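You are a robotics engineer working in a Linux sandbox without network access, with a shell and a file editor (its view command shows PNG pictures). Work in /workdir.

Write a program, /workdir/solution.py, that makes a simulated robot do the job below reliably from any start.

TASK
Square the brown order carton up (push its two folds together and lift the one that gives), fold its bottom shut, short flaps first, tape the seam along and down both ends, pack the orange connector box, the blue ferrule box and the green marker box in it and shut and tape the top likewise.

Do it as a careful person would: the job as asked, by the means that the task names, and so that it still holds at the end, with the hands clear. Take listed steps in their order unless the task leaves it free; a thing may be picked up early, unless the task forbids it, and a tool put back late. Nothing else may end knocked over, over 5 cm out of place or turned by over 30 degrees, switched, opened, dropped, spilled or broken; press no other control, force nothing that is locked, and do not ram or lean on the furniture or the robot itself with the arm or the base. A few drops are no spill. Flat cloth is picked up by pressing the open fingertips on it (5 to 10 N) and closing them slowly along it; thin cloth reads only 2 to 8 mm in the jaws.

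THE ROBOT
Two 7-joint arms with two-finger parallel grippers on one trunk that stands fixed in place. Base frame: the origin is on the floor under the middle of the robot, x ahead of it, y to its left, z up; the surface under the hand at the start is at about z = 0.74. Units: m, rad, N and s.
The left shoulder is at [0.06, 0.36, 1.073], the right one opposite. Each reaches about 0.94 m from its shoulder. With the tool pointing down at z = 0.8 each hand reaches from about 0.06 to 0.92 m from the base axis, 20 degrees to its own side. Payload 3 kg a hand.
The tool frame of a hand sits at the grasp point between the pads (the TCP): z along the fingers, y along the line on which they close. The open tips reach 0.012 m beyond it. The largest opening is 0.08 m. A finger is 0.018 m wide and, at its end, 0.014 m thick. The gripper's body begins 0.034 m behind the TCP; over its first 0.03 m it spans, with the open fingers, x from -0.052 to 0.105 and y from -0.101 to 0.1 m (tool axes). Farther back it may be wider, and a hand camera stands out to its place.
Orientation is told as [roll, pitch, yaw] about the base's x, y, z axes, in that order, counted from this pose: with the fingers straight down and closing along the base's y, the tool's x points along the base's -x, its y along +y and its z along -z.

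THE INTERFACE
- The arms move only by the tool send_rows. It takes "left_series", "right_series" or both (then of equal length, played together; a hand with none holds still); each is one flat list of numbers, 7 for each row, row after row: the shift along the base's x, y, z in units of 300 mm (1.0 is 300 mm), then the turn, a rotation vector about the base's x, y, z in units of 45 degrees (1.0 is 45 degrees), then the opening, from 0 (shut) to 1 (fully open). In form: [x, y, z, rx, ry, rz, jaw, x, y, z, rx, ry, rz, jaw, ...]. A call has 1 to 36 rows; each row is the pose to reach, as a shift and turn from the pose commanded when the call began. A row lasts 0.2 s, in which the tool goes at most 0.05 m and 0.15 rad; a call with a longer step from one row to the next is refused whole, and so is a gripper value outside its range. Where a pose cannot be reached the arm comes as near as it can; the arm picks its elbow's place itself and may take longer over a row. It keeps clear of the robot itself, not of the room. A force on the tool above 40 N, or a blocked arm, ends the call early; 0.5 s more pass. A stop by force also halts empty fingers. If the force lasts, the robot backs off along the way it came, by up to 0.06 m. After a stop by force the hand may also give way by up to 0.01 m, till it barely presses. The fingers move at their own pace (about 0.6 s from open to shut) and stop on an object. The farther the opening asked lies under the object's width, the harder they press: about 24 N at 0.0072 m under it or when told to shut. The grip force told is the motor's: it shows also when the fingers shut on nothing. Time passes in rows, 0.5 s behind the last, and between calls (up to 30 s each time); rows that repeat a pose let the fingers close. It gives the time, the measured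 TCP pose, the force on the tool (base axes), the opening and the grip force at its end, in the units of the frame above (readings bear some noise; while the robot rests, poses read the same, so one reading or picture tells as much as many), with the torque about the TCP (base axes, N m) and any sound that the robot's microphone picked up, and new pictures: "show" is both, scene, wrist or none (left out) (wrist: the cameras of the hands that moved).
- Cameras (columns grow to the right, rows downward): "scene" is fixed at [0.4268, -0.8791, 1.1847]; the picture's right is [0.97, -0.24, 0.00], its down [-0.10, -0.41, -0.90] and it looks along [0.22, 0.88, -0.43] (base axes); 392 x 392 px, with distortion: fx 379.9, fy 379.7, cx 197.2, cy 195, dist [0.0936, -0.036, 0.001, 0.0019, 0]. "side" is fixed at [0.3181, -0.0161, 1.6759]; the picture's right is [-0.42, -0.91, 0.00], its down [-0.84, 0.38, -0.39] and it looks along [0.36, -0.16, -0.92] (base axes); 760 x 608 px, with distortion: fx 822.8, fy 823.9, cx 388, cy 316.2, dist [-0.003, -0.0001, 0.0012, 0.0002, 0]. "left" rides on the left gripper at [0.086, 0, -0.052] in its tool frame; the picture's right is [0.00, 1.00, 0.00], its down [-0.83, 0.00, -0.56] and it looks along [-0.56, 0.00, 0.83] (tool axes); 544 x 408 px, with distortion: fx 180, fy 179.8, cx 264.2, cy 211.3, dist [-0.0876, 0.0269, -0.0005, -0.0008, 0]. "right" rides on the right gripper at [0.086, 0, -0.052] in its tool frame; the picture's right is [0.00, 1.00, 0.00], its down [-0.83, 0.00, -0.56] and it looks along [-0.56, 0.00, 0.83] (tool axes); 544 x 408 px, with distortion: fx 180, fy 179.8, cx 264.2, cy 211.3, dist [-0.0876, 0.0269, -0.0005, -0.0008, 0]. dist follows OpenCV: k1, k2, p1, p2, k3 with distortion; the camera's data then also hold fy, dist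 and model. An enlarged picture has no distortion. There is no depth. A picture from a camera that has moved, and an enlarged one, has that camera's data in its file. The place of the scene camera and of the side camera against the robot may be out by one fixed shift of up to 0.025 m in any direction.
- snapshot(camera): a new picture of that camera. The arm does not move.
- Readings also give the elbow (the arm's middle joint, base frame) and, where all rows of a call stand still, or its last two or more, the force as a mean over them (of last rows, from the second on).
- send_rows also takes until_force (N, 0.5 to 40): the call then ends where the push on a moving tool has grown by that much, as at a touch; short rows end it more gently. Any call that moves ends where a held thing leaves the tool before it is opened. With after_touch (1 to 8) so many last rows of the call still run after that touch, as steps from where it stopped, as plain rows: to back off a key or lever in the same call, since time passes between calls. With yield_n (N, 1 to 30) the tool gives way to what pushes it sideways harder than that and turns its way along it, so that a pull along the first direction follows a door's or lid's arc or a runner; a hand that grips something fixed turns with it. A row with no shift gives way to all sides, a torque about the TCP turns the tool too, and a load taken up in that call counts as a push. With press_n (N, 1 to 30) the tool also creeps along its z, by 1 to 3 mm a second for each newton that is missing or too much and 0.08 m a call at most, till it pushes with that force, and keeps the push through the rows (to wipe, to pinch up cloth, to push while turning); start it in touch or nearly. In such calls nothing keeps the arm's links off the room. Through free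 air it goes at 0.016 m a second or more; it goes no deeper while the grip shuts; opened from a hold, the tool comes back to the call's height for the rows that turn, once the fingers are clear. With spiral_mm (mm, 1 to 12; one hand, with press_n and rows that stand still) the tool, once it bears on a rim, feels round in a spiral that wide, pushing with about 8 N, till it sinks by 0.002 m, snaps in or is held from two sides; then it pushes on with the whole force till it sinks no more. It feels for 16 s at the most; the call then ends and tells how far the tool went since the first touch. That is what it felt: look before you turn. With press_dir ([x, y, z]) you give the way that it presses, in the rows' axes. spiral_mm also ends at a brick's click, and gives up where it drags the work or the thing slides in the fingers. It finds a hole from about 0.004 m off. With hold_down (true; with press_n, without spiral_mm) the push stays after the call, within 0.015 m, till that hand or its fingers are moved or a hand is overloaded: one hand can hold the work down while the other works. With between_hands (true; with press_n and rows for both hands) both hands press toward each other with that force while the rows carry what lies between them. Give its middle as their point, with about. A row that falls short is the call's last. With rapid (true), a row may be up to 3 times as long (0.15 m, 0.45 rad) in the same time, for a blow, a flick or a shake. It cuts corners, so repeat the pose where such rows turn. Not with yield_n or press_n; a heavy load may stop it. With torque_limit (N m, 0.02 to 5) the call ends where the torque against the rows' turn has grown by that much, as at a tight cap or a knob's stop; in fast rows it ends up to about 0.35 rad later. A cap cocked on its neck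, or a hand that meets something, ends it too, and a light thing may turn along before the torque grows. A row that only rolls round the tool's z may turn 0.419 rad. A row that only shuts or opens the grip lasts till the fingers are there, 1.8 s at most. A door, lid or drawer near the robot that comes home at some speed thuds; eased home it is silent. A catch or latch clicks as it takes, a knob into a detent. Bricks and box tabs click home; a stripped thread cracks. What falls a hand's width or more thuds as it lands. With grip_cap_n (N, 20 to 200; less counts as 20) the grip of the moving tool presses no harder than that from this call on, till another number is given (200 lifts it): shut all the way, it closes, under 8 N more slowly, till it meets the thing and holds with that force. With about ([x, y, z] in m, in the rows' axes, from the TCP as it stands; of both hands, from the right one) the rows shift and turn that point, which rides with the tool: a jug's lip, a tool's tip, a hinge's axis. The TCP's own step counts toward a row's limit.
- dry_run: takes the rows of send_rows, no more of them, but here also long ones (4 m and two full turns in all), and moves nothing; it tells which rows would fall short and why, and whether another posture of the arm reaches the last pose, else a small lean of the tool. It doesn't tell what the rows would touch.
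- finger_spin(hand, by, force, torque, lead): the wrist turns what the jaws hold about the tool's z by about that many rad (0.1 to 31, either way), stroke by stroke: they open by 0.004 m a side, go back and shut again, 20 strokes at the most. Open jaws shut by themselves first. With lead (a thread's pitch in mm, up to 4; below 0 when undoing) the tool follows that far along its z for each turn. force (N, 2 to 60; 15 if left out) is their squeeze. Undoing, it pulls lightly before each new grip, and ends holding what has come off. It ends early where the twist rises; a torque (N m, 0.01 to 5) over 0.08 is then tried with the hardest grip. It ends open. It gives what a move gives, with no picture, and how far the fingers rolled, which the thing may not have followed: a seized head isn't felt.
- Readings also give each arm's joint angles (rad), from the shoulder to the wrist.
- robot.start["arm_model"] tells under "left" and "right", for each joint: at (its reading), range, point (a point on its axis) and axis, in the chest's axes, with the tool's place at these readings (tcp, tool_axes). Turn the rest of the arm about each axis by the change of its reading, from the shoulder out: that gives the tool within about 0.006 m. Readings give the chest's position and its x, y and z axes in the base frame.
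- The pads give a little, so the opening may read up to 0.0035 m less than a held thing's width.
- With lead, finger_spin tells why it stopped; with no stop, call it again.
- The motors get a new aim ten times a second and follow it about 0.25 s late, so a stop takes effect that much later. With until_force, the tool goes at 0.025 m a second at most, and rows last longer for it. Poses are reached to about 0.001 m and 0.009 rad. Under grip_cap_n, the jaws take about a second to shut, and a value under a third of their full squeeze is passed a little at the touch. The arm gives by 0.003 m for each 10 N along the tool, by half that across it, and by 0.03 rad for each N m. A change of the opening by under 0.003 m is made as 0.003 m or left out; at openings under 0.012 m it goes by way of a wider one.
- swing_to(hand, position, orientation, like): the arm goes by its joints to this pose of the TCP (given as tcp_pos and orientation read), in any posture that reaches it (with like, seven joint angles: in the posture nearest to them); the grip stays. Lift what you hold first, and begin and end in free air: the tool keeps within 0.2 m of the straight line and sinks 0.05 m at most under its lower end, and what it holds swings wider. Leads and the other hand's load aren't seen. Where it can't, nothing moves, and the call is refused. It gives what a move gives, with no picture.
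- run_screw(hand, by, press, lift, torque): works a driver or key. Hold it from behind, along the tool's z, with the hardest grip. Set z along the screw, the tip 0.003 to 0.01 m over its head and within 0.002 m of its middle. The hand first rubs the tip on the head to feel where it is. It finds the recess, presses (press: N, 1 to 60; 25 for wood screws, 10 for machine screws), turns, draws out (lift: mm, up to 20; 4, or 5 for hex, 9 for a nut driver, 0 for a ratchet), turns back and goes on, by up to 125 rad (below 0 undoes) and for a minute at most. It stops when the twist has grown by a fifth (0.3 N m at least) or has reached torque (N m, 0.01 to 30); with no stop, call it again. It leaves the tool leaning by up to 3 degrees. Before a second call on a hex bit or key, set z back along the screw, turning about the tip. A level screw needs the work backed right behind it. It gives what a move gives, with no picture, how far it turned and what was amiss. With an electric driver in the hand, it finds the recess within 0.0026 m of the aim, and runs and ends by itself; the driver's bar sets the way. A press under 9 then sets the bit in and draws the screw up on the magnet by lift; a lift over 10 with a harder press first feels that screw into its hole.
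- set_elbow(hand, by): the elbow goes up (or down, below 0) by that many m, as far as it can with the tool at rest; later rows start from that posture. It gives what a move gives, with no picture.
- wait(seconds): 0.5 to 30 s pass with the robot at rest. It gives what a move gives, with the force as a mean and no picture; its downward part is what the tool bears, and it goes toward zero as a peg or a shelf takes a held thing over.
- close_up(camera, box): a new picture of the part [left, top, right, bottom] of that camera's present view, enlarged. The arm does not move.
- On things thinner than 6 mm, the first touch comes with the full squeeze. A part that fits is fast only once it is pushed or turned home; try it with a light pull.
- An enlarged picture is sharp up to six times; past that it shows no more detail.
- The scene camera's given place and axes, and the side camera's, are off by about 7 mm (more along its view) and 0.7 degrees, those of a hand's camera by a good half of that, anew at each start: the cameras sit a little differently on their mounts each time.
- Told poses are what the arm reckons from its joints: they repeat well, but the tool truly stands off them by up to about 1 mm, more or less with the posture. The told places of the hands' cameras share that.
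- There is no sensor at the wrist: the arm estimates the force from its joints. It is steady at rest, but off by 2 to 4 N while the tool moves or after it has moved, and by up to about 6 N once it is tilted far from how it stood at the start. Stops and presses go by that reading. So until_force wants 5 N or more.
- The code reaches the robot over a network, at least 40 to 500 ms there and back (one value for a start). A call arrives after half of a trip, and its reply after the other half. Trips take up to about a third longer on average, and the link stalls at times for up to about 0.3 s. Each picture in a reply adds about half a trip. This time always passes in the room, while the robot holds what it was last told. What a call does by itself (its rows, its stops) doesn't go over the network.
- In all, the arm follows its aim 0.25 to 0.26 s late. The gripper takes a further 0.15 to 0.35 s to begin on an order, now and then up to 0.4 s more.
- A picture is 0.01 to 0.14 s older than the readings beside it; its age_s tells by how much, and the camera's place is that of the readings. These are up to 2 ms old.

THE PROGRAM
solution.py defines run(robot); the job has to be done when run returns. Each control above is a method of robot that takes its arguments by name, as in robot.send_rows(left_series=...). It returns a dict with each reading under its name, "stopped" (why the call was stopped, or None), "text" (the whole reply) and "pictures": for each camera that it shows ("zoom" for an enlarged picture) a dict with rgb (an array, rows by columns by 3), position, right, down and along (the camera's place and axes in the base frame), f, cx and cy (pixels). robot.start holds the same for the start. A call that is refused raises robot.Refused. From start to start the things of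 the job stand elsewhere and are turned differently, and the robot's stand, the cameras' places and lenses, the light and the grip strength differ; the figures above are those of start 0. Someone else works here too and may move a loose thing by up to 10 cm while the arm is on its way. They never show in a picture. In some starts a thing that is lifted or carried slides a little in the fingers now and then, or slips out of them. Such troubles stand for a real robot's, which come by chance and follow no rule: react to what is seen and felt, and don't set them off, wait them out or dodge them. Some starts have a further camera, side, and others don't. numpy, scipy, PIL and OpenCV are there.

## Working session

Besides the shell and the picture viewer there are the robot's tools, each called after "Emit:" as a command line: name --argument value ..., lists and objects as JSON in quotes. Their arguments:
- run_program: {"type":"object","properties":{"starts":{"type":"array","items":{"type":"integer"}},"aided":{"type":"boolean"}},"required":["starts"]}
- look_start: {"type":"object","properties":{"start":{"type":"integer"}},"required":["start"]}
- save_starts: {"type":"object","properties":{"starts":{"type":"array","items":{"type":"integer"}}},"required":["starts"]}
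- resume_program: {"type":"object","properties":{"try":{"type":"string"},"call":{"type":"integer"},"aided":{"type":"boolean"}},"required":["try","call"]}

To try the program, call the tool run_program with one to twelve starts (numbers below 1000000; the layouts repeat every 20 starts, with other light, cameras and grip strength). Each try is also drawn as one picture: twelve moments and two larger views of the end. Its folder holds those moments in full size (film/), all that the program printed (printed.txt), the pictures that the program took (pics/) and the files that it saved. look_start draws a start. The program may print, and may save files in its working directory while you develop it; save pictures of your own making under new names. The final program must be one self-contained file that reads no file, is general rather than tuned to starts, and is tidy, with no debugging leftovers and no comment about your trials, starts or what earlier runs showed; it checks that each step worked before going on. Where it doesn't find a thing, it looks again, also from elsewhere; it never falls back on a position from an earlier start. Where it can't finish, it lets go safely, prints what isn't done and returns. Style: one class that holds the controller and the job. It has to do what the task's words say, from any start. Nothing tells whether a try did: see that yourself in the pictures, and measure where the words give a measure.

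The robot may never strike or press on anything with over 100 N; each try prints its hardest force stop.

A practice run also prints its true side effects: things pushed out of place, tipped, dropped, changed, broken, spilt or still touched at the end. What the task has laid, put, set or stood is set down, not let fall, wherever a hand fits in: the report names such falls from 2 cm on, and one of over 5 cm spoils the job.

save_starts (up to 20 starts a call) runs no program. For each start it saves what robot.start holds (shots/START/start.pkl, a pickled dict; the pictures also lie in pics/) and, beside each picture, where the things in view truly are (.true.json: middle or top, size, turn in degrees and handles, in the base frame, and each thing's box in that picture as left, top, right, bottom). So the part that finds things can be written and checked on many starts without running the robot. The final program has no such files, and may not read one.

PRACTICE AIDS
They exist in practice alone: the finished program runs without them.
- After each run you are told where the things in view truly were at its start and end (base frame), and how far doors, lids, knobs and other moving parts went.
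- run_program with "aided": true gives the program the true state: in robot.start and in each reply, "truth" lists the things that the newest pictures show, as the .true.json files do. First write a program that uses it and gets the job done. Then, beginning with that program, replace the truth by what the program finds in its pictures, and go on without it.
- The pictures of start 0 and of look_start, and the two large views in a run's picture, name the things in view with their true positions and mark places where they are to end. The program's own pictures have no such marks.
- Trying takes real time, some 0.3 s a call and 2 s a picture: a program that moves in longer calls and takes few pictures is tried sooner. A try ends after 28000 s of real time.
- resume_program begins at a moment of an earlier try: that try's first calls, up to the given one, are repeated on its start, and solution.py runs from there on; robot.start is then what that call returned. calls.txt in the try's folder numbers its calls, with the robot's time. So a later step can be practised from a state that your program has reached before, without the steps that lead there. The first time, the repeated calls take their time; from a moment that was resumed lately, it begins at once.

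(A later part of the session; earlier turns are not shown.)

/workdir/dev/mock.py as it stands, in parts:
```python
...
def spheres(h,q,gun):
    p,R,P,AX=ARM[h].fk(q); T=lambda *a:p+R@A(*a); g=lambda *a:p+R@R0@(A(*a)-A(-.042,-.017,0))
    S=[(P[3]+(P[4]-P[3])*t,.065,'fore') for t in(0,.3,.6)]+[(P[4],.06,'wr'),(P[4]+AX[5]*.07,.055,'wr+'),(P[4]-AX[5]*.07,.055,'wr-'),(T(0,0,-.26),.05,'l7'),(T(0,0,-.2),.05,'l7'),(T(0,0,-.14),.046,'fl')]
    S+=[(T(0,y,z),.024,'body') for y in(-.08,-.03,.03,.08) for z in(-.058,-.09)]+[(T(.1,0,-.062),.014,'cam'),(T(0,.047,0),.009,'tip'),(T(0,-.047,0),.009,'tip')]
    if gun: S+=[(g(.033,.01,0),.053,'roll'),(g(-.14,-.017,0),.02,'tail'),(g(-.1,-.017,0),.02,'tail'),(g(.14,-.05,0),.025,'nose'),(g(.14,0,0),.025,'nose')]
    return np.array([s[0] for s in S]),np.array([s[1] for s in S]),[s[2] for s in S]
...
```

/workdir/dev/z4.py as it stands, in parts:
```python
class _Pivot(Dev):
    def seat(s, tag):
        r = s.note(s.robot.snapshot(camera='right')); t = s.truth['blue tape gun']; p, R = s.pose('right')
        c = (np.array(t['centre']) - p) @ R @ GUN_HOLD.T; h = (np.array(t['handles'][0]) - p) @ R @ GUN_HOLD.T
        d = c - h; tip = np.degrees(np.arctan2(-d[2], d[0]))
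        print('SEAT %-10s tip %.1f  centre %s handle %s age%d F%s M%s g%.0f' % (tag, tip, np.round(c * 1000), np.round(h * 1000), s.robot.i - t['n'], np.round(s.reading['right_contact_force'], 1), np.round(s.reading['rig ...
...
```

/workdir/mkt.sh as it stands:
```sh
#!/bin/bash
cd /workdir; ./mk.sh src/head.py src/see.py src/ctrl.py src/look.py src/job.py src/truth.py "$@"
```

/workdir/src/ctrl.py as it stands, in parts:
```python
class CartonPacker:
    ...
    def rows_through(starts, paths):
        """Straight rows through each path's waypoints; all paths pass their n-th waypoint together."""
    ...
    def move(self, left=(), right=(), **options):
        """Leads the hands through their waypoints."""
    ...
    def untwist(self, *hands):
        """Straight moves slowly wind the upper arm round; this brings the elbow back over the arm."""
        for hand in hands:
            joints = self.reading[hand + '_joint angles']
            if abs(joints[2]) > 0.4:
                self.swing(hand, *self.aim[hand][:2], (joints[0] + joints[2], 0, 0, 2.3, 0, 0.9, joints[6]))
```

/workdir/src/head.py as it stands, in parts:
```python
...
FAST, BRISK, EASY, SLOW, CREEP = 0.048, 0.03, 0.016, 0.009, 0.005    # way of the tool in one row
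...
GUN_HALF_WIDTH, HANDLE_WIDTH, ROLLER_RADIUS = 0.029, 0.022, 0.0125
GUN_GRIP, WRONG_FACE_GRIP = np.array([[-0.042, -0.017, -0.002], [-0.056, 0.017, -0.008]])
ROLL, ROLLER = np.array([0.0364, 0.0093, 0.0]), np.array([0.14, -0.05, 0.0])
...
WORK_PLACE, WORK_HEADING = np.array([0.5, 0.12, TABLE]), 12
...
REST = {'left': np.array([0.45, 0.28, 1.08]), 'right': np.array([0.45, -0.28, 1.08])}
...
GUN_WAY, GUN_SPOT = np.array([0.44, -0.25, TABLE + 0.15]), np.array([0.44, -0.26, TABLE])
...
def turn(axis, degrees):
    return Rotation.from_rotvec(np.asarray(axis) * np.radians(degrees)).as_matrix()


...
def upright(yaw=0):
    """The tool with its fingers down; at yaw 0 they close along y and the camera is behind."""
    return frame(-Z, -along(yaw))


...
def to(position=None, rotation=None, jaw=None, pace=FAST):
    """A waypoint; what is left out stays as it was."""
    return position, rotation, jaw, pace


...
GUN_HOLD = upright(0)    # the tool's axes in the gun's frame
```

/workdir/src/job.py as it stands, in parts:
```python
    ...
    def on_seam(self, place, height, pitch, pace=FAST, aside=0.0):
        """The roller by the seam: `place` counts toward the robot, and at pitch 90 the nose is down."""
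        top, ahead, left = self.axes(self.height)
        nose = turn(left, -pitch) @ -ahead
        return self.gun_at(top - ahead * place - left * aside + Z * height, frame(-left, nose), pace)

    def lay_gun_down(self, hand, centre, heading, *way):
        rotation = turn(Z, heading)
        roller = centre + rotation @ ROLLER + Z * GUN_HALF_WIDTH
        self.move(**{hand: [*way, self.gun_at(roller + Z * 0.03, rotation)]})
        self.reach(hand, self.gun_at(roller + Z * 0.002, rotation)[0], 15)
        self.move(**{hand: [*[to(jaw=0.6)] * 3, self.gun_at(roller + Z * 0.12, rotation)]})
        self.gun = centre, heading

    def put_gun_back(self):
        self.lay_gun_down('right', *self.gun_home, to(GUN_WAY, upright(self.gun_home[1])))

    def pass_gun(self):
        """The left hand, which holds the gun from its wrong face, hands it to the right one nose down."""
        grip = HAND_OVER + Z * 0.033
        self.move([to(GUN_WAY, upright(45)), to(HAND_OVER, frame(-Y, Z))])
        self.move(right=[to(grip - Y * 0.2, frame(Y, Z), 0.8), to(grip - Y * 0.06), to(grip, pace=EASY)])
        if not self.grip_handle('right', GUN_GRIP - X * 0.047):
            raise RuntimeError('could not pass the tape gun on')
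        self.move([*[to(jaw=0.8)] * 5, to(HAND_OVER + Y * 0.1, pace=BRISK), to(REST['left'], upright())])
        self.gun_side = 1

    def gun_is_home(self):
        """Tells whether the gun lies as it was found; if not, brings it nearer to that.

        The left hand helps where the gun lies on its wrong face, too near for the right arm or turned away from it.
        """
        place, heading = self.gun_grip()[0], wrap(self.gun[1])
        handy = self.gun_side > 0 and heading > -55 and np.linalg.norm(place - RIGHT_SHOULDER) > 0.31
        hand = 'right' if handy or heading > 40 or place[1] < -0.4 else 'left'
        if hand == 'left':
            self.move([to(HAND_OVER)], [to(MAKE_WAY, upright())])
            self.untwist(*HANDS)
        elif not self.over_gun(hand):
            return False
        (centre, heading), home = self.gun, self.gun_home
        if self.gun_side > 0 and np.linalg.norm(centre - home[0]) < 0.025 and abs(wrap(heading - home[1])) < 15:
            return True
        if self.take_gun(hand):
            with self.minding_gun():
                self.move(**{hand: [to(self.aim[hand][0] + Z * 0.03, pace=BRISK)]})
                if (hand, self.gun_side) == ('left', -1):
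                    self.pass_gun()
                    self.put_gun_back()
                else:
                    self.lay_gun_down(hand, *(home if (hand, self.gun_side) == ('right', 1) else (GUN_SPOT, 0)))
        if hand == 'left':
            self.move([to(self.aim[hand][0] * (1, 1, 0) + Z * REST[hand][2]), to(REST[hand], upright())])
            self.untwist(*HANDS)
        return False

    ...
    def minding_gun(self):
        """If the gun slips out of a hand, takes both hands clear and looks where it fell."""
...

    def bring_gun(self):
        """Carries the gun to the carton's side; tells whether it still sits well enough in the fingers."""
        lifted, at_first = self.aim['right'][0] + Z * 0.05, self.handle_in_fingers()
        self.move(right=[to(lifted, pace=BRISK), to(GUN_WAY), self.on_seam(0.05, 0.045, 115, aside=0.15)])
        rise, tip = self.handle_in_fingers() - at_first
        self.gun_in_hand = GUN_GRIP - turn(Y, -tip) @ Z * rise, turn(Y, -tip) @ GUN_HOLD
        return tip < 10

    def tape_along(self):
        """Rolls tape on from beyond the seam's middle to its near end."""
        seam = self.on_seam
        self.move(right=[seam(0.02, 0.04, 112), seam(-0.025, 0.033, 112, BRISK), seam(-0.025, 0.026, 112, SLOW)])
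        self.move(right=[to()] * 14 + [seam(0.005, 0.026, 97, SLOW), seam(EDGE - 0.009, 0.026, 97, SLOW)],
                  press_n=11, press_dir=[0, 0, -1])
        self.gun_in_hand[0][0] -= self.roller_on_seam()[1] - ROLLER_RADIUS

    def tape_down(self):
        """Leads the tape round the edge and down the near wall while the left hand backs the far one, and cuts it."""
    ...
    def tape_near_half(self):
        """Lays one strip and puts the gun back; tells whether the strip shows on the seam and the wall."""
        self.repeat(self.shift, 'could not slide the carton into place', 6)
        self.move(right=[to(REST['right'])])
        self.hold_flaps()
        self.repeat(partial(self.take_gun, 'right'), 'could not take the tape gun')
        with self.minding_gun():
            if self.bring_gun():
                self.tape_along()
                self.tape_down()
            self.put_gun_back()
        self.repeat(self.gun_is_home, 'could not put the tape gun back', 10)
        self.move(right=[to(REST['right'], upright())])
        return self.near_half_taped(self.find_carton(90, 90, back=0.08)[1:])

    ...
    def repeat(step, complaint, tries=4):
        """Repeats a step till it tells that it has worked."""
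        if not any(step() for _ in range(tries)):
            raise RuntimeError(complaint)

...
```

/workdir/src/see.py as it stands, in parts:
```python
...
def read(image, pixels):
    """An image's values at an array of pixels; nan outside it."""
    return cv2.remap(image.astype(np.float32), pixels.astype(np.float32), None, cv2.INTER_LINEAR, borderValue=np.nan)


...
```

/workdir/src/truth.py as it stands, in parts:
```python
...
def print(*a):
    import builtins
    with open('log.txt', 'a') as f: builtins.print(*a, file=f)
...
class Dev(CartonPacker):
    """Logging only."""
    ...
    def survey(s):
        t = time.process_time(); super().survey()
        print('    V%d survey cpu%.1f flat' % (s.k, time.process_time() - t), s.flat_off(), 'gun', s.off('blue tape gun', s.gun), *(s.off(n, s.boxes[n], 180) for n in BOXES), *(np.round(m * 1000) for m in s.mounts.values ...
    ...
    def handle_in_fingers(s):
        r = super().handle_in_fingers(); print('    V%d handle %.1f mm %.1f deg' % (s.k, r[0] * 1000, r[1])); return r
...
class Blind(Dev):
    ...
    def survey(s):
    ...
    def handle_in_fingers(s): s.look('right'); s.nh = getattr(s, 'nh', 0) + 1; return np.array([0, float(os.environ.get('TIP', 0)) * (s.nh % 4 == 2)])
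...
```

Emit:
run_program --starts '[100,111]' --aided true

```text
start 100: the program ran to its end; ended at 221 s after 124 calls; force stops 0; side effects: none; picture: runs/055_start100/film.png
truly, at the start (base frame, m): brown order carton middle [0.609, -0.174, 0.742], turned -64.0 degrees; orange connector box middle [0.516, 0.024, 0.76], turned -54.0 degrees; brown order carton inside top [0.569, -0.194, 0.823], turned -64.0 degrees; blue ferrule box middle [0.559, 0.158, 0.758], turned -9.0 degrees; green marker box middle [0.681, 0.165, 0.756], turned 85.0 degrees; brown order carton back bottom flap middle [0.598, -0.358, 0.751], turned to 0.0 degrees (shut 90.0, open 0.0); brown order carton back wall middle [0.68, -0.318, 0.751], turned to 178.0 degrees (shut 90.0, open 0.0); brown order carton front bottom flap middle [0.527, -0.215, 0.742], turned to 0.0 degrees (shut 90.0, open 0.0); brown order carton left bottom flap middle [0.517, -0.186, 0.748], turned to 0.0 degrees (shut 90.0, open 0.0); brown order carton left wall middle [0.595, -0.147, 0.748], turned to 2.0 degrees (shut 90.0, open 0.0); brown order carton back top flap middle [0.762, -0.277, 0.751], turned to 0.0 degrees (shut 90.0, open 0.0); brown order carton front top flap middle [0.691, -0.134, 0.742], turned to 0.0 degrees (shut 90.0, open 0.0); brown order carton left top flap middle [0.674, -0.109, 0.748], turned to 0.0 degrees (shut 90.0, open 0.0); blue tape gun middle [0.522, -0.615, 0.769], turned 23.0 degrees; carton leaflet middle [0.91, -0.111, 0.873], turned -72.0 degrees
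truly, at the end (base frame, m): brown order carton middle [0.609, -0.174, 0.742], turned -64.0 degrees; orange connector box middle [0.516, 0.024, 0.76], turned -54.0 degrees; brown order carton inside top [0.569, -0.194, 0.823], turned -64.0 degrees; blue ferrule box middle [0.559, 0.158, 0.758], turned -9.0 degrees; green marker box middle [0.681, 0.165, 0.756], turned 85.0 degrees; blue tape gun middle [0.523, -0.616, 0.769], turned 23.0 degrees; brown order carton right bottom flap middle [0.615, -0.384, 0.745], turned to -0.0 degrees (shut 90.0, open 0.0); brown order carton back bottom flap middle [0.598, -0.358, 0.751], turned to 0.0 degrees (shut 90.0, open 0.0); brown order carton back wall middle [0.68, -0.318, 0.751], turned to 178.0 degrees (shut 90.0, open 0.0)
truly, parts that move: brown order carton back bottom flap turns from 90 (shut) to 0 (open) degrees: 0 at the start, 0 to 0 on the way, 0 at the end; brown order carton back wall turns from 90 (shut) to 0 (open) degrees: 178 at the start, 178 to 178 on the way, 178 at the end; brown order carton front bottom flap turns from 90 (shut) to 0 (open) degrees: 0 at the start, 0 to 0 on the way, 0 at the end; brown order carton left bottom flap turns from 90 (shut) to 0 (open) degrees: 0 at the start, 0 to 0 on the way, 0 at the end; brown order carton left wall turns from 90 (shut) to 0 (open) degrees: 2 at the start, 2 to 2 on the way, 2 at the end; brown order carton back top flap turns from 90 (shut) to 0 (open) degrees: 0 at the start, 0 to 0 on the way, 0 at the end; brown order carton front top flap turns from 90 (shut) to 0 (open) degrees: 0 at the start, 0 to 0 on the way, 0 at the end; brown order carton left top flap turns from 90 (shut) to 0 (open) degrees: 0 at the start, 0 to 0 on the way,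 0 at the end

start 111: the program ran to its end; ended at 220 s after 133 calls; force stops 0; side effects: none; picture: runs/055_start111/film.png
truly, at the start (base frame, m): brown order carton middle [0.415, -0.168, 0.742], turned -93.0 degrees; orange connector box middle [0.448, 0.033, 0.76], turned 50.0 degrees; brown order carton inside top [0.371, -0.165, 0.823], turned -93.0 degrees; blue ferrule box middle [0.587, 0.016, 0.758], turned -14.0 degrees; green marker box middle [0.337, 0.065, 0.756], turned -82.0 degrees; brown order carton back top flap middle [0.498, -0.332, 0.751], turned to 0.0 degrees (shut 90.0, open 0.0); brown order carton back wall middle [0.407, -0.327, 0.751], turned to 178.0 degrees (shut 90.0, open 0.0); brown order carton back bottom flap middle [0.316, -0.322, 0.751], turned to 0.0 degrees (shut 90.0, open 0.0); brown order carton front top flap middle [0.507, -0.172, 0.742], turned to 0.0 degrees (shut 90.0, open 0.0); brown order carton left top flap middle [0.504, -0.142, 0.748], turned to 0.0 degrees (shut 90.0, open 0.0); blue tape gun middle [0.612, -0.598, 0.769], turned 36.0 degrees; brown order carton left wall middle [0.417, -0.138, 0.748], turned to 2.0 degrees (shut 90.0, open 0.0); brown order carton front bottom flap middle [0.324, -0.163, 0.742], turned to 0.0 degrees (shut 90.0, open 0.0); brown order carton left bottom flap middle [0.33, -0.133, 0.748], turned to 0.0 degrees (shut 90.0, open 0.0)
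truly, at the end (base frame, m): brown order carton middle [0.415, -0.168, 0.742], turned -93.0 degrees; orange connector box middle [0.448, 0.033, 0.76], turned 50.0 degrees; brown order carton inside top [0.371, -0.165, 0.823], turned -93.0 degrees; blue ferrule box middle [0.587, 0.016, 0.758], turned -14.0 degrees; green marker box middle [0.337, 0.065, 0.756], turned -82.0 degrees; blue tape gun middle [0.611, -0.599, 0.769], turned 36.0 degrees; brown order carton right top flap middle [0.493, -0.362, 0.745], turned to -0.0 degrees (shut 90.0, open 0.0); brown order carton back top flap middle [0.498, -0.332, 0.751], turned to 0.0 degrees (shut 90.0, open 0.0); brown order carton right wall middle [0.405, -0.358, 0.745], turned to 2.0 degrees (shut 90.0, open 0.0); brown order carton back wall middle [0.407, -0.327, 0.751], turned to 178.0 degrees (shut 90.0, open 0.0); brown order carton right bottom flap middle [0.318, -0.353, 0.745], turned to -0.0 degrees (shut 90.0, open 0.0)
truly, parts that move: brown order carton back top flap turns from 90 (shut) to 0 (open) degrees: 0 at the start, 0 to 0 on the way, 0 at the end; brown order carton back wall turns from 90 (shut) to 0 (open) degrees: 178 at the start, 178 to 178 on the way, 178 at the end; brown order carton back bottom flap turns from 90 (shut) to 0 (open) degrees: 0 at the start, 0 to 0 on the way, 0 at the end; brown order carton front top flap turns from 90 (shut) to 0 (open) degrees: 0 at the start, 0 to 0 on the way, 0 at the end; brown order carton left top flap turns from 90 (shut) to 0 (open) degrees: 0 at the start, 0 to 0 on the way, 0 at the end; brown order carton left wall turns from 90 (shut) to 0 (open) degrees: 2 at the start, 2 to 2 on the way, 2 at the end; brown order carton front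 bottom flap turns from 90 (shut) to 0 (open) degrees: 0 at the start, 0 to 0 on the way, 0 at the end; brown order carton left bottom flap turns from 90 (shut) to 0 (open) degrees: 0 at the start, 0 to 0 on the way, 0 at the end
```

```bash
cd /workdir; for s in 100 111; do echo $s; grep "SEAT\|FAILED\|left the tool\|  V.*handle\|Trace\|Error" runs/055_start$s/log.txt | cut -c1-170; done
```

```text
100
SEAT gripped    tip 0.1  centre [42. 18.  1.] handle [-52.  -0.   2.] age0 F[0.2 0.1 1.8] M[0.   0.06 0.23] g24
SEAT slow lift  tip 0.9  centre [42. 17.  1.] handle [-52.  -0.   3.] age0 F[-1.  -1.3 -6.1] M[-0.1   0.18  0.06] g24
SEAT wait       tip 0.9  centre [42. 17.  1.] handle [-52.  -0.   3.] age0 F[-1.  -1.2 -5.8] M[-0.1   0.19  0.07] g24
SEAT wait       tip 0.9  centre [42. 17.  1.] handle [-52.  -0.   3.] age0 F[-1.  -1.3 -5.8] M[-0.1   0.19  0.06] g24
SEAT wait       tip 0.9  centre [42. 17.  1.] handle [-52.  -0.   3.] age0 F[-1.1 -1.2 -5.8] M[-0.09  0.17  0.06] g24
SEAT gripped    tip 0.1  centre [42. 18.  1.] handle [-51.   0.   2.] age0 F[ 1.3 -1.3  1.5] M[ 0.15  0.32 -0.02] g24
SEAT lift       tip 5.7  centre [42. 18. -3.] handle [-51.   0.   7.] age0 F[ 0.  -1.8 -6.6] M[0.02 0.24 0.08] g24
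SEAT way        tip 6.3  centre [43. 18. -3.] handle [-50.   0.   7.] age0 F[ 1.5 -1.8 -5.7] M[-0.04  0.41 -0.1 ] g24
SEAT turn0      tip 9.1  centre [42. 18. -5.] handle [-50.   0.  10.] age0 F[-0.1 -2.5 -6.3] M[0.24 0.26 0.12] g24
SEAT turn1      tip 9.5  centre [42. 17. -6.] handle [-51.   0.  10.] age0 F[ 0.5 -1.5 -6.9] M[0.29 0.45 0.02] g24
SEAT turn2      tip 9.5  centre [42. 17. -5.] handle [-51.   0.  10.] age0 F[-0.1 -2.4 -7.6] M[ 0.62  0.34 -0.05] g24
SEAT gripped    tip 0.3  centre [43. 17.  1.] handle [-51.  -0.   2.] age0 F[0.6 0.  0.3] M[ 0.   -0.12  0.27] g24
    V8 handle 8.4 mm 1.8 deg
    V9 handle 7.9 mm 13.1 deg
SEAT plain      tip 11.0  centre [43. 18. -7.] handle [-48.   0.  11.] age0 F[ 1.1 -1.8 -6.5] M[0.39 0.48 0.07] g24
SEAT gripped    tip 0.3  centre [42. 17.  2.] handle [-51.   0.   2.] age0 F[ 1.1 -2.   0.7] M[-0.02  0.28  0.11] g24
SEAT direct     tip 7.9  centre [42. 17. -4.] handle [-50.   0.   9.] age0 F[ 0.5 -1.3 -8.5] M[ 0.74  0.43 -0.01] g24
SEAT gripped    tip 0.3  centre [43. 18.  1.] handle [-51.  -0.   2.] age0 F[-1.   0.7  1.1] M[0.01 0.21 0.04] g24
SEAT gentle     tip 3.8  centre [43. 17. -1.] handle [-51.   0.   5.] age0 F[ 1.3 -1.4 -5.6] M[0.45 0.37 0.04] g24
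SEAT gripped    tip 0.2  centre [43. 17.  1.] handle [-50.  -0.   1.] age0 F[ 0.7 -0.3 -1.4] M[ 0.02 -0.17  0.21] g24
    V16 handle 8.1 mm 1.6 deg
    V17 handle 6.1 mm 11.4 deg
SEAT plain      tip 8.8  centre [43. 18. -6.] handle [-50.  -0.   9.] age0 F[ 0.3 -1.  -6.6] M[0.48 0.39 0.02] g24
SEAT gripped    tip 0.3  centre [42. 18.  1.] handle [-52.  -0.   2.] age0 F[-0.6 -1.5 -0.4] M[ 0.12 -0.05  0.18] g24
SEAT direct     tip 10.3  centre [43. 17. -6.] handle [-50.   1.  11.] age0 F[ 0.1 -0.6 -7.8] M[ 0.64  0.5  -0.03] g24
111
SEAT gripped    tip -0.0  centre [42. 17.  1.] handle [-52.   0.   1.] age0 F[ 0.7 -1.1  0.7] M[ 0.12 -0.05 -0.17] g25
SEAT slow lift  tip -0.0  centre [41. 17.  1.] handle [-52.   0.   1.] age0 F[ 0.5  0.7 -4. ] M[-0.13  0.22 -0.06] g24
SEAT wait       tip 0.6  centre [42. 17.  1.] handle [-52.  -0.   2.] age0 F[ 0.2  1.  -3.9] M[-0.28  0.14 -0.14] g23
SEAT wait       tip 0.6  centre [42. 17.  1.] handle [-52.  -0.   2.] age0 F[ 0.2  1.  -3.9] M[-0.28  0.13 -0.14] g24
SEAT wait       tip 0.6  centre [42. 17.  1.] handle [-52.  -0.   2.] age0 F[ 0.2  1.  -3.9] M[-0.28  0.14 -0.14] g24
SEAT gripped    tip 0.3  centre [43. 17.  1.] handle [-51.  -1.   1.] age0 F[-0.4  2.1  0.5] M[-0.16  0.17  0.1 ] g24
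SEAT lift       tip 6.4  centre [42. 17. -4.] handle [-51.   0.   7.] age0 F[ 0.1  1.4 -4.1] M[-0.48  0.17 -0.11] g24
SEAT way        tip 6.6  centre [42. 18. -3.] handle [-51.   1.   7.] age0 F[-0.6 -1.2 -5.1] M[-0.25  0.04 -0.13] g24
SEAT turn0      tip 7.7  centre [43. 17. -5.] handle [-51.  -0.   7.] age0 F[ 0.2 -0.9 -2.3] M[-0.31  0.03 -0.14] g24
SEAT turn1      tip 7.4  centre [42. 16. -4.] handle [-50.  -1.   8.] age0 F[-0.2 -2.5 -1.5] M[-0.3   0.05 -0.25] g25
SEAT turn2      tip 8.0  centre [42. 18. -5.] handle [-51.   0.   8.] age0 F[ 0.7 -2.5 -1.7] M[-0.55  0.07  0.11] g24
SEAT gripped    tip 0.1  centre [40. 17.  1.] handle [-53.  -0.   1.] age0 F[-0.4  1.7  1.8] M[-0.32  0.09 -0.03] g24
    V8 handle 10.5 mm 1.5 deg
    V9 handle 9.4 mm 1.9 deg
SEAT plain      tip 0.9  centre [42. 17.  0.] handle [-53.  -1.   1.] age0 F[ 0.8 -3.3 -2.6] M[-0.31 -0.01 -0.12] g24
SEAT gripped    tip 0.2  centre [42. 17.  0.] handle [-52.   0.   1.] age0 F[-0.6 -1.2 -0.8] M[ 0.19 -0.36  0.19] g24
#73 t112 direct<trial |r p[ 0.557 -0.514  0.873] e[ 121.4 -469.  -276.7] w0.0 g17 M[-0.  -0.1 -0. ] stopped in row 5 (right hand): the held thing left the tool; the comma
SEAT gripped    tip -0.0  centre [43. 18.  2.] handle [-52.   0.   2.] age0 F[-0.6  0.6 -1.5] M[-0.23  0.14 -0.05] g24
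SEAT gentle     tip 11.7  centre [42. 17. -7.] handle [-50.  -0.  12.] age0 F[ 1.2 -2.6 -2.3] M[-0.51  0.24 -0.05] g24
SEAT gripped    tip -0.1  centre [42. 18.  2.] handle [-52.  -0.   2.] age0 F[-1.6 -0.3  2. ] M[0.02 0.28 0.04] g24
    V19 handle 11.7 mm 1.5 deg
    V20 handle 10.3 mm 2.1 deg
SEAT plain      tip 0.3  centre [41. 18.  1.] handle [-52.  -1.   2.] age0 F[-0.1 -4.  -1.5] M[-0.49 -0.15 -0.1 ] g24
SEAT gripped    tip 0.1  centre [42. 17.  2.] handle [-52.   0.   2.] age0 F[ 0.3 -0.3  1.4] M[ 0.    0.08 -0.2 ] g24
SEAT direct     tip 12.1  centre [41. 17. -6.] handle [-50.   0.  13.] age0 F[ 1.2 -3.1 -0.3] M[-0.54 -0.01 -0.04] g24
```

```bash
cd /workdir && cat dev/z2.py; cat mk.sh; sed -n 105,110p runs/054_start111/calls.txt; cat > dev/z5.py <<'E'

class _Late(_Pivot):
    def run(s): Dev.run(s)
    def bring_gun(s):
        if s.robot.i < 100: return super().bring_gun()
        s.handle_in_fingers()
        s.move(right=[to(s.aim['right'][0] + Z * .05, pace=BRISK), to(GUN_WAY)]); s.seat('way'); s.handle_in_fingers()
        rows = s.rows_through(s.aim, {'right': [s.on_seam(0.05, 0.045, 115, aside=0.15)]})['right']; n = len(rows)
        try:
            for i in range(4): s.move(right=[to(*r) for r in rows[n * i // 4:n * (i + 1) // 4]]); s.seat('turn%d' % i)
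        except InterruptedError: pass
        raise SystemExit
def run(robot):
    try: _Late(robot).run()
    except SystemExit: pass
E
R="'054_start111',108" ./mkt.sh dev/z4.py dev/z5.py
```

```text
class _Var(Dev):
    def tape_down(self):
        if self.robot.i < self.robot.upto: return super().tape_down()
        top, ahead, _ = self.axes(self.height)
        seam = self.on_seam
        def back(gap, height, pace):
            return tip_at(top + ahead * (EDGE + gap) + Z * height, leaning(-ahead, 45), pace=pace)
        def corner(angle, radius):
            sin, cos = np.sin(np.radians(angle)), np.cos(np.radians(angle))
            return seam(EDGE + radius * sin, radius * cos, 97 + 69 * angle / 90, CREEP)
        self.move([to(), back(-0.02, 0.025, EASY), back(0.014, 0.012, EASY), back(0.012, -0.024, EASY), back(0.001, -0.024, CREEP)],
                  [corner(0, 0.013), corner(30, 0.014), corner(60, 0.015), corner(90, 0.016)])
        self.adopt_pose(['right'])
        self.move(right=[seam(EDGE + 0.015, -0.006, 166, CREEP)])
        self.move(right=[to()] * 14 + [seam(EDGE + 0.015, -LEG, 166, 0.004), to()], press_n=13, press_dir=[float(number) for number in ahead])
        raise SystemExit
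def run(robot):
    try: _Var(robot).run()
    except SystemExit: pass
#!/bin/bash
# usage: [R="'012_start18',13"] mk.sh files...
cd /workdir; (cat "$@"; echo "RESUME=(${R})"; cat dev/replay.py) > solution.py; python3 -m py_compile solution.py
105 209.8 s send_rows
106 212.6 s send_rows
107 214.3 s send_rows
108 214.4 s snapshot
109 220.3 s send_rows
110 225.6 s send_rows
```

Emit:
resume_program --try "054_start111" --call 108 --aided true

```text
start 111: the program ran to its end; ended at 229 s after 8 calls; force stops 0; side effects: oc carton back bottom is still touched; oc carton front bottom is still touched; picture: runs/056_start111/film.png
truly, at the start (base frame, m): brown order carton middle [0.415, -0.168, 0.742], turned -93.0 degrees; orange connector box middle [0.448, 0.033, 0.76], turned 50.0 degrees; brown order carton inside top [0.371, -0.165, 0.823], turned -93.0 degrees; blue ferrule box middle [0.587, 0.016, 0.758], turned -14.0 degrees; green marker box middle [0.337, 0.065, 0.756], turned -82.0 degrees; brown order carton back top flap middle [0.498, -0.332, 0.751], turned to 0.0 degrees (shut 90.0, open 0.0); brown order carton back wall middle [0.407, -0.327, 0.751], turned to 178.0 degrees (shut 90.0, open 0.0); brown order carton back bottom flap middle [0.316, -0.322, 0.751], turned to 0.0 degrees (shut 90.0, open 0.0); brown order carton front top flap middle [0.507, -0.172, 0.742], turned to 0.0 degrees (shut 90.0, open 0.0); brown order carton left top flap middle [0.504, -0.142, 0.748], turned to 0.0 degrees (shut 90.0, open 0.0); blue tape gun middle [0.612, -0.598, 0.769], turned 36.0 degrees; brown order carton left wall middle [0.417, -0.138, 0.748], turned to 2.0 degrees (shut 90.0, open 0.0); brown order carton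 front bottom flap middle [0.324, -0.163, 0.742], turned to 0.0 degrees (shut 90.0, open 0.0); brown order carton left bottom flap middle [0.33, -0.133, 0.748], turned to 0.0 degrees (shut 90.0, open 0.0)
truly, at the end (base frame, m): brown order carton middle [0.476, 0.209, 0.872], turned -169.0 degrees; orange connector box middle [0.723, 0.329, 0.76], turned 90.0 degrees; brown order carton inside top [0.492, 0.129, 0.916], turned -169.0 degrees; blue ferrule box middle [0.801, 0.325, 0.758], turned -90.0 degrees; green marker box middle [0.64, 0.326, 0.756], turned -90.0 degrees; brown order carton left bottom flap middle [0.559, 0.143, 0.918], turned to 89.7 degrees (shut 90.0, open 0.0); brown order carton left wall middle [0.599, 0.15, 0.871], turned to 88.3 degrees (shut 90.0, open 0.0); brown order carton front bottom flap middle [0.484, 0.169, 0.923], turned to 88.5 degrees (shut 90.0, open 0.0); brown order carton back bottom flap middle [0.495, 0.088, 0.923], turned to 88.3 degrees (shut 90.0, open 0.0); brown order carton back wall middle [0.503, 0.048, 0.872], turned to 91.7 degrees (shut 90.0, open 0.0); brown order carton left top flap middle [0.599, 0.15, 0.784], turned to 0.0 degrees (shut 90.0, open 0.0); brown order carton right bottom flap middle [0.42, 0.114, 0.919], turned to 89.7 degrees (shut 90.0, open 0.0); brown order carton front top flap middle [0.476, 0.208, 0.78], turned to 1.3 degrees (shut 90.0, open 0.0); brown order carton back top flap middle [0.503, 0.048, 0.78], turned to 0.6 degrees (shut 90.0, open 0.0); brown order carton right wall middle [0.38, 0.107, 0.872], turned to 88.3 degrees (shut 90.0, open 0.0); brown order carton right top flap middle [0.38, 0.107, 0.784], turned to 0.0 degrees (shut 90.0, open 0.0)
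truly, parts that move: brown order carton back top flap turns from 90 (shut) to 0 (open) degrees: 0 at the start, -0.4 to 1 on the way, 0.6 at the end; brown order carton back wall turns from 90 (shut) to 0 (open) degrees: 178 at the start, 90.6 to 178 on the way, 91.7 at the end; brown order carton back bottom flap turns from 90 (shut) to 0 (open) degrees: 0 at the start, -0.1 to 90.3 on the way, 88.3 at the end; brown order carton front top flap turns from 90 (shut) to 0 (open) degrees: 0 at the start, 0 to 2.1 on the way, 1.3 at the end; brown order carton left top flap turns from 90 (shut) to 0 (open) degrees: 0 at the start, 0 to 0 on the way, 0 at the end; brown order carton left wall turns from 90 (shut) to 0 (open) degrees: 2 at the start, 2 to 89.4 on the way, 88.3 at the end; brown order carton front bottom flap turns from 90 (shut) to 0 (open) degrees: 0 at the start, -0.2 to 90.3 on the way, 88.5 at the end; brown order carton left bottom flap turns from 90 (shut) to 0 (open) degrees: 0 at the start, 0 to 165.9 on the way, 89.7 at the end
```

```bash
cd /workdir; tail -16 runs/056_start111/log.txt | cut -c1-190
```

```text
#102 t205 hold_flaps<tape_near_half |l p[0.587 0.146 0.939] e[ 1.3 -0.6  5.1] F[ 1.  0. 13.] 
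#103 t208 over_gun<take_gun |r p[ 0.588 -0.638  0.937] 
    V22 gun side 1 [ 0.613 -0.6  ] 36 err [ 1.  -0.8] 0.2 z0.769 tilt0 age0
#105 t210 take_gun<tape_near_half |r p[ 0.588 -0.637  0.822] e[-0.6  1.6 -0.1] 
#106 t213 take_gun<tape_near_half |r p[ 0.588 -0.637  0.767] e[-1.   1.5  0. ] 
#107 t214 grip_handle<take_gun |r p[ 0.588 -0.637  0.767] e[-0.8  1.5  0.3] w22.0 g24 M[-0.1  0.4 -0.1] 
======== live from here 108
    V23 handle 12.5 mm 1.1 deg
#109 t223 bring_gun<tape_near_half |r p[ 0.441 -0.249  0.89 ] e[0.6 1.2 0.2] w22.0 g24 M[-0.3  0.2  0. ] 
SEAT way        tip 11.7  centre [40. 18. -7.] handle [-51.   0.  12.] age0 F[-0.9 -0.9 -3.5] M[-0.27  0.15  0.05] g24
    V24 handle 10.0 mm 16.0 deg
#112 t225 bring_gun<tape_near_half |r p[ 0.437 -0.207  0.942] w22.0 g24 M[-0.3  0.3 -0.2] 
SEAT turn0      tip 17.5  centre [ 39.  17. -12.] handle [-50.  -0.  17.] age0 F[ 0.  -0.7 -2.4] M[-0.29  0.31 -0.15] g24
#114 t226 bring_gun<tape_near_half |r p[ 0.433 -0.152  1.011] w21.9 g24 M[-0.4  0.1 -0.2] 
SEAT turn1      tip 17.3  centre [ 40.  17. -12.] handle [-50.  -0.  16.] age0 F[ 0.5 -1.2 -2.8] M[-0.43  0.12 -0.16] g24
#116 t229 bring_gun<tape_near_half |r p[ 0.43  -0.096  1.081] w0.0 g18 M[-0.4 -0.3 -0.3] heard: thud stopped in row 4 (right hand): the held thing left the tool; the commanded pose is now th
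```

```bash
cd /workdir && python - <<'E'
s=open('src/job.py').read()
old=s[s.index("    def bring_gun(self):"):s.index("    def tape_along(self):")]
new='''    def bring_gun(self, allowed):
        """Carries the gun gently to the carton's side; lays it back if it tips farther than allowed in the fingers."""
        self.repeat(partial(self.take_gun, 'right'), 'could not take the tape gun')
        lifted, at_first = self.aim['right'][0] + Z * 0.04, self.handle_in_fingers()
        for way in ([to(lifted, pace=SLOW), to(GUN_WAY, pace=0.02)], [self.on_seam(0.05, 0.045, 115, EASY, 0.15)]):
            self.move(right=way)
            rise, tip = self.handle_in_fingers() - at_first
            self.gun_in_hand = GUN_GRIP - turn(Y, -tip) @ Z * rise, turn(Y, -tip) @ GUN_HOLD
            if tip > allowed:
                self.put_gun_back()
                return False
        return True

'''
s=s.replace(old,new)
s=s.replace("""        self.repeat(partial(self.take_gun, 'right'), 'could not take the tape gun')
        with self.minding_gun():
            if self.bring_gun():
                self.tape_along()
                self.tape_down()
            self.put_gun_back()
""","""        with self.minding_gun():
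            if any(map(self.bring_gun, (6, 8, 10, 20))):
                self.tape_along()
                self.tape_down()
                self.put_gun_back()
""")
open('src/job.py','w').write(s)
E
cat > dev/z6.py <<'E'

class _Gentle(_Pivot):
    def handle_in_fingers(s):
        r = super().handle_in_fingers(); s.seat(''); return r
    def run(s):
        s.survey(); s.move([to(REST['left'], upright())], [to(REST['right'], upright())])
        s.centre, s.heading, s.height = WORK_PLACE, 12, .1855
        for x in (-.042, -.037, -.042, -.037, -.034, -.034):
            GUN_GRIP[0] = x; print('SEAT ---- grip', x)
            s.move(right=[to(REST['right'], upright())]); s.untwist('right')
            with s.minding_gun():
                if s.bring_gun(20): s.put_gun_back()
            s.repeat(s.gun_is_home, 'home', 10)
def run(robot):
    d = _Gentle(robot)
    try: d.run()
    except d.failures as e: print('FAILED', e)
E
head -12 runs/055_start100/log.txt | cut -c1-100; R="'055_start100',7" ./mkt.sh dev/z4.py dev/z6.py
```

```text
#1 t2 overlook<survey |l p[0.421 0.2   1.1  ] |r p[ 0.42  -0.34   1.099] 
#4 t6 survey<survey |l p[0.499 0.2   1.02 ] |r p[ 0.5  -0.36  1.06] 
    V2 survey cpu0.7 flat err [-2.8 -2.6] 0.2 gun err [-0.5  0.9] 0.1 z0.769 tilt0 age0 err [-2.6 -2
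#7 t10 <module><_run_code |l p[0.449 0.281 1.08 ] |r p[ 0.45 -0.28  1.08] 
#8 t11 trial<<module> |r p[ 0.45 -0.28  1.08] 
#9 t14 over_gun<take_gun |r p[ 0.49  -0.648  0.937] e[ 0.  -1.3  0.3] 
    V3 gun side 1 [ 0.523 -0.617] 23 err [ 1.  -1.7] 0.2 z0.769 tilt0 age0
#11 t15 take_gun<trial |r p[ 0.491 -0.649  0.823] 
#12 t18 take_gun<trial |r p[ 0.492 -0.649  0.768] 
#13 t20 grip_handle<take_gun |r p[ 0.491 -0.649  0.767] w22.0 g24 M[0.  0.1 0.2] 
SEAT gripped    tip 0.1  centre [42. 18.  1.] handle [-52.  -0.   2.] age0 F[0.2 0.1 1.8] M[0.   0.0
#15 t22 creep<trial |r p[ 0.49  -0.649  0.816] F[-1. -1. -6.] w22.0 g24 M[-0.1  0.2  0.1] 
```

Emit:
resume_program --try "055_start100" --call 7 --aided true

```text
start 100: the program ran to its end; ended at 215 s after 114 calls; force stops 0; side effects: none; picture: runs/057_start100/film.png
truly, at the start (base frame, m): brown order carton middle [0.609, -0.174, 0.742], turned -64.0 degrees; orange connector box middle [0.516, 0.024, 0.76], turned -54.0 degrees; brown order carton inside top [0.569, -0.194, 0.823], turned -64.0 degrees; blue ferrule box middle [0.559, 0.158, 0.758], turned -9.0 degrees; green marker box middle [0.681, 0.165, 0.756], turned 85.0 degrees; brown order carton back bottom flap middle [0.598, -0.358, 0.751], turned to 0.0 degrees (shut 90.0, open 0.0); brown order carton back wall middle [0.68, -0.318, 0.751], turned to 178.0 degrees (shut 90.0, open 0.0); brown order carton front bottom flap middle [0.527, -0.215, 0.742], turned to 0.0 degrees (shut 90.0, open 0.0); brown order carton left bottom flap middle [0.517, -0.186, 0.748], turned to 0.0 degrees (shut 90.0, open 0.0); brown order carton left wall middle [0.595, -0.147, 0.748], turned to 2.0 degrees (shut 90.0, open 0.0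); brown order carton back top flap middle [0.762, -0.277, 0.751], turned to 0.0 degrees (shut 90.0, open 0.0); brown order carton front top flap middle [0.691, -0.134, 0.742], turned to 0.0 degrees (shut 90.0, open 0.0); brown order carton left top flap middle [0.674, -0.109, 0.748], turned to 0.0 degrees (shut 90.0, open 0.0); blue tape gun middle [0.522, -0.615, 0.769], turned 23.0 degrees; carton leaflet middle [0.91, -0.111, 0.873], turned -72.0 degrees
truly, at the end (base frame, m): brown order carton middle [0.609, -0.174, 0.742], turned -64.0 degrees; orange connector box middle [0.516, 0.024, 0.76], turned -54.0 degrees; brown order carton inside top [0.569, -0.194, 0.823], turned -64.0 degrees; blue ferrule box middle [0.559, 0.158, 0.758], turned -9.0 degrees; green marker box middle [0.681, 0.165, 0.756], turned 85.0 degrees; blue tape gun middle [0.523, -0.616, 0.769], turned 23.0 degrees; brown order carton right bottom flap middle [0.615, -0.384, 0.745], turned to -0.0 degrees (shut 90.0, open 0.0); brown order carton back bottom flap middle [0.598, -0.358, 0.751], turned to 0.0 degrees (shut 90.0, open 0.0); brown order carton back wall middle [0.68, -0.318, 0.751], turned to 178.0 degrees (shut 90.0, open 0.0)
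truly, parts that move: brown order carton back bottom flap turns from 90 (shut) to 0 (open) degrees: 0 at the start, 0 to 0 on the way, 0 at the end; brown order carton back wall turns from 90 (shut) to 0 (open) degrees: 178 at the start, 178 to 178 on the way, 178 at the end; brown order carton front bottom flap turns from 90 (shut) to 0 (open) degrees: 0 at the start, 0 to 0 on the way, 0 at the end; brown order carton left bottom flap turns from 90 (shut) to 0 (open) degrees: 0 at the start, 0 to 0 on the way, 0 at the end; brown order carton left wall turns from 90 (shut) to 0 (open) degrees: 2 at the start, 2 to 2 on the way, 2 at the end; brown order carton back top flap turns from 90 (shut) to 0 (open) degrees: 0 at the start, 0 to 0 on the way, 0 at the end; brown order carton front top flap turns from 90 (shut) to 0 (open) degrees: 0 at the start, 0 to 0 on the way, 0 at the end; brown order carton left top flap turns from 90 (shut) to 0 (open) degrees: 0 at the start, 0 to 0 on the way, 0 at the end
```

```bash
cd /workdir; grep "SEAT\|FAILED\|stopped\|  V.*handle\|Trace\|Error" runs/057_start100/log.txt | cut -c1-90
```

```text
SEAT ---- grip -0.042
    V4 handle 8.7 mm 1.8 deg
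SEAT            tip 0.3  centre [42. 17.  1.] handle [-51.   0.   2.] age0 F[-0.2 -0.8  1.
    V5 handle 5.1 mm 3.8 deg
SEAT            tip 0.8  centre [43. 17.  1.] handle [-51.   1.   2.] age0 F[ 1.1 -2.7 -4.
    V6 handle 7.9 mm 2.7 deg
SEAT            tip 1.5  centre [43. 17.  1.] handle [-51.   1.   3.] age0 F[ 2.  -1.4 -8.
SEAT ---- grip -0.037
    V9 handle 8.7 mm 2.0 deg
SEAT            tip 0.4  centre [38. 17.  2.] handle [-55.  -0.   2.] age0 F[-1.4  0.  -0.
    V10 handle 5.6 mm 3.5 deg
SEAT            tip 0.6  centre [38. 17.  1.] handle [-55.  -0.   3.] age0 F[-0.1 -2.4 -6.
    V11 handle 7.9 mm 2.2 deg
SEAT            tip 1.1  centre [39. 17.  1.] handle [-55.  -0.   3.] age0 F[ 0.2 -1.5 -6.
SEAT ---- grip -0.042
    V14 handle 9.0 mm 1.5 deg
SEAT            tip 0.2  centre [42. 17.  2.] handle [-51.   0.   2.] age0 F[ 0.3 -1.2 -0.
    V15 handle 5.8 mm 3.4 deg
SEAT            tip 0.8  centre [43. 17.  1.] handle [-51.  -0.   2.] age0 F[-0.8 -2.  -6.
    V16 handle 7.5 mm 2.5 deg
SEAT            tip 1.1  centre [43. 17.  1.] handle [-51.   0.   3.] age0 F[ 1.7 -2.4 -6.
SEAT ---- grip -0.037
    V19 handle 8.5 mm 1.5 deg
SEAT            tip 0.1  centre [37. 18.  1.] handle [-57.   0.   2.] age0 F[-0.3 -0.5  1.
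    V20 handle 5.4 mm 3.2 deg
SEAT            tip 0.8  centre [37. 18.  1.] handle [-56.  -0.   2.] age0 F[ 0.4 -2.1 -5.
    V21 handle 8.0 mm 1.8 deg
SEAT            tip 0.3  centre [38. 17.  2.] handle [-56.  -0.   3.] age0 F[ 0.8 -3.1 -6.
SEAT ---- grip -0.034
    V24 handle 8.1 mm 1.8 deg
SEAT            tip 0.2  centre [34. 17.  1.] handle [-60.   0.   1.] age0 F[ 1.1 -0.7 -2.
    V25 handle 4.8 mm 3.2 deg
SEAT            tip 0.2  centre [34. 18.  1.] handle [-59.  -0.   1.] age0 F[-0.9 -1.2 -6.
    V26 handle 7.4 mm 1.8 deg
SEAT            tip 0.7  centre [34. 17.  1.] handle [-60.  -0.   2.] age0 F[ 0.  -1.5 -7.
SEAT ---- grip -0.034
    V29 handle 8.6 mm 1.6 deg
SEAT            tip 0.1  centre [34. 18.  2.] handle [-59.   0.   2.] age0 F[-1.8 -0.6  0.
    V30 handle 4.9 mm 3.4 deg
SEAT            tip 0.4  centre [34. 18.  1.] handle [-60.  -0.   2.] age0 F[-0.4 -2.4 -4.
    V31 handle 7.4 mm 1.8 deg
SEAT            tip 0.5  centre [34. 17.  1.] handle [-60.  -1.   2.] age0 F[ 0.3  0.5 -7.
```

```bash
cd /workdir && sed -i 's/\[\[-0.042, -0.017, -0.002\]/[[-0.037, -0.017, -0.002]/' src/head.py && sed -i 's/GUN_GRIP - X \* 0.047/GUN_GRIP - X * 0.052/; s/\[\*way, self.gun_at(roller + Z \* 0.03, rotation)\]/[*way, self.gun_at(roller + Z * 0.03, rotation, BRISK)]/' src/job.py && grep -n "0.052\|BRISK)\]})" src/job.py && sed -i 's/A(-.042,-.017,0)/A(-.037,-.017,0)/' dev/mock.py && ./mkt.sh && python dev/mock.py 17 13 | grep -v "elbow" | head -40; TIP=16 python dev/mock.py 5 | grep "mock\|gun\|tape"; DROP='.48,-.3,20,1' python dev/mock.py 5 | grep "mock"
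```

```text
258:                       (-20, 0.062), (0, 0.06), (30, 0.058), (60, 0.052), (90, 0.047), (118, 0.045),
344:        self.move(**{hand: [*way, self.gun_at(roller + Z * 0.03, rotation, BRISK)]})
357:        if not self.grip_handle('right', GUN_GRIP - X * 0.052):
380:                self.move(**{hand: [to(self.aim[hand][0] + Z * 0.03, pace=BRISK)]})
mock 17: calls 276, t 682 swings 20 
mock 13: calls 278, t 679 swings 22 
pick_box left margin 0.003 L17 #21 row 8 [ 0.8 -0.3 -0.4 3. -0.3 0.4 -0. ] [0.33 0.22 0.87]
carry_box left margin 0.015 L17 #27 row 1 [ 1. -0. -0.6 3. -0.1 0.1 -0.1] [0.33 0.22 0.82]
lay_flat_carton right margin 0.023 L17 #32 row 2 [-0.2 -0.1 0.2 3. 0.1 0.3 -1.5] [ 0.37 -0.35 0.84]
square_up left table 0.004 L17 #38 row 23 cam
fold_bottom arms 0.018 L13 #61 row 34 fore wrist
fold_bottom spheres 0.023 L17 #60 row 34 fore l7
tape_along spheres 0.016 L13 #261 row 15 wr- body
shift right leaf -0.008 L17 #239 row 21 17 cam
shift spheres 0.017 L17 #233 row 24 l7 wr+
turn_over right leaf 0.025 L17 #148 row 6 17 body
spread_top arms 0.019 L17 #153 row 10 fore wrist
fold_top spheres 0.026 L13 #192 row 23 l7 wr+
tape_down left leaf 0.004 L17 #221 row 1 13 l7
lay_gun_down right carton 0.045 L13 #268 row 0 roll [ 0.46 -0.08 0.99] [ 1. -0.1 -0.8 2.6 1.4 1.4 0.1]
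shift left margin 0.081 L17 #233 row 0 [ 0.2 -0.8 0.1 3. 0. 0.8 0.2] [0.37 0.28 1.01]
mock 5: calls 299, t 718 swings 21 
tape_along spheres 0.016 L5 #238 row 15 wr- body
lay_gun_down right carton 0.026 L5 #289 row 0 roll [ 0.45 -0.06 1. ] [ 1.8 -1. -1.6 2.6 0.9 1. 0.2]
tape_down left leaf 0.004 L5 #244 row 1 13 l7
tape_down left elbow 0.155 L5 #244 row 1 [-0.1 1.1 0.5 1.1 -0.1 1.7 -2.6]
tape_down right elbow 0.130 L5 #286 row 24 [ 2.5 -1.3 -2. 2.6 1.3 0.5 -1.2]
tape_along right elbow 0.148 L5 #281 row 6 [ 2.6 -1.3 -1.7 2. 1. 0.7 0.3]
mock 5: calls 347, t 846 swings 35 
```

```bash
cd /workdir && python - <<'E'
s=open('src/job.py').read()
s=s.replace("""                self.put_gun_back()
                return False
        return True
""","""                self.put_gun_back()
                self.move(right=[to(REST['right'], upright())])
                self.untwist('right')
                return False
        return True
""")
open('src/job.py','w').write(s)
E
./mkt.sh; TIP=16 python dev/mock.py 5 | grep "mock\|gun\|tape"
```

```text
mock 5: calls 302, t 727 swings 22 
tape_along spheres 0.016 L5 #242 row 15 wr- body
lay_gun_down right carton 0.026 L5 #292 row 0 roll [ 0.45 -0.06 1. ] [ 1.8 -1. -1.6 2.6 0.9 1. 0.2]
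tape_down left leaf 0.004 L5 #248 row 1 13 l7
tape_down left elbow 0.155 L5 #248 row 1 [-0.1 1.1 0.5 1.1 -0.1 1.7 -2.6]
tape_down right elbow 0.130 L5 #289 row 25 [ 2.5 -1.3 -2. 2.6 1.3 0.5 -1.2]
```

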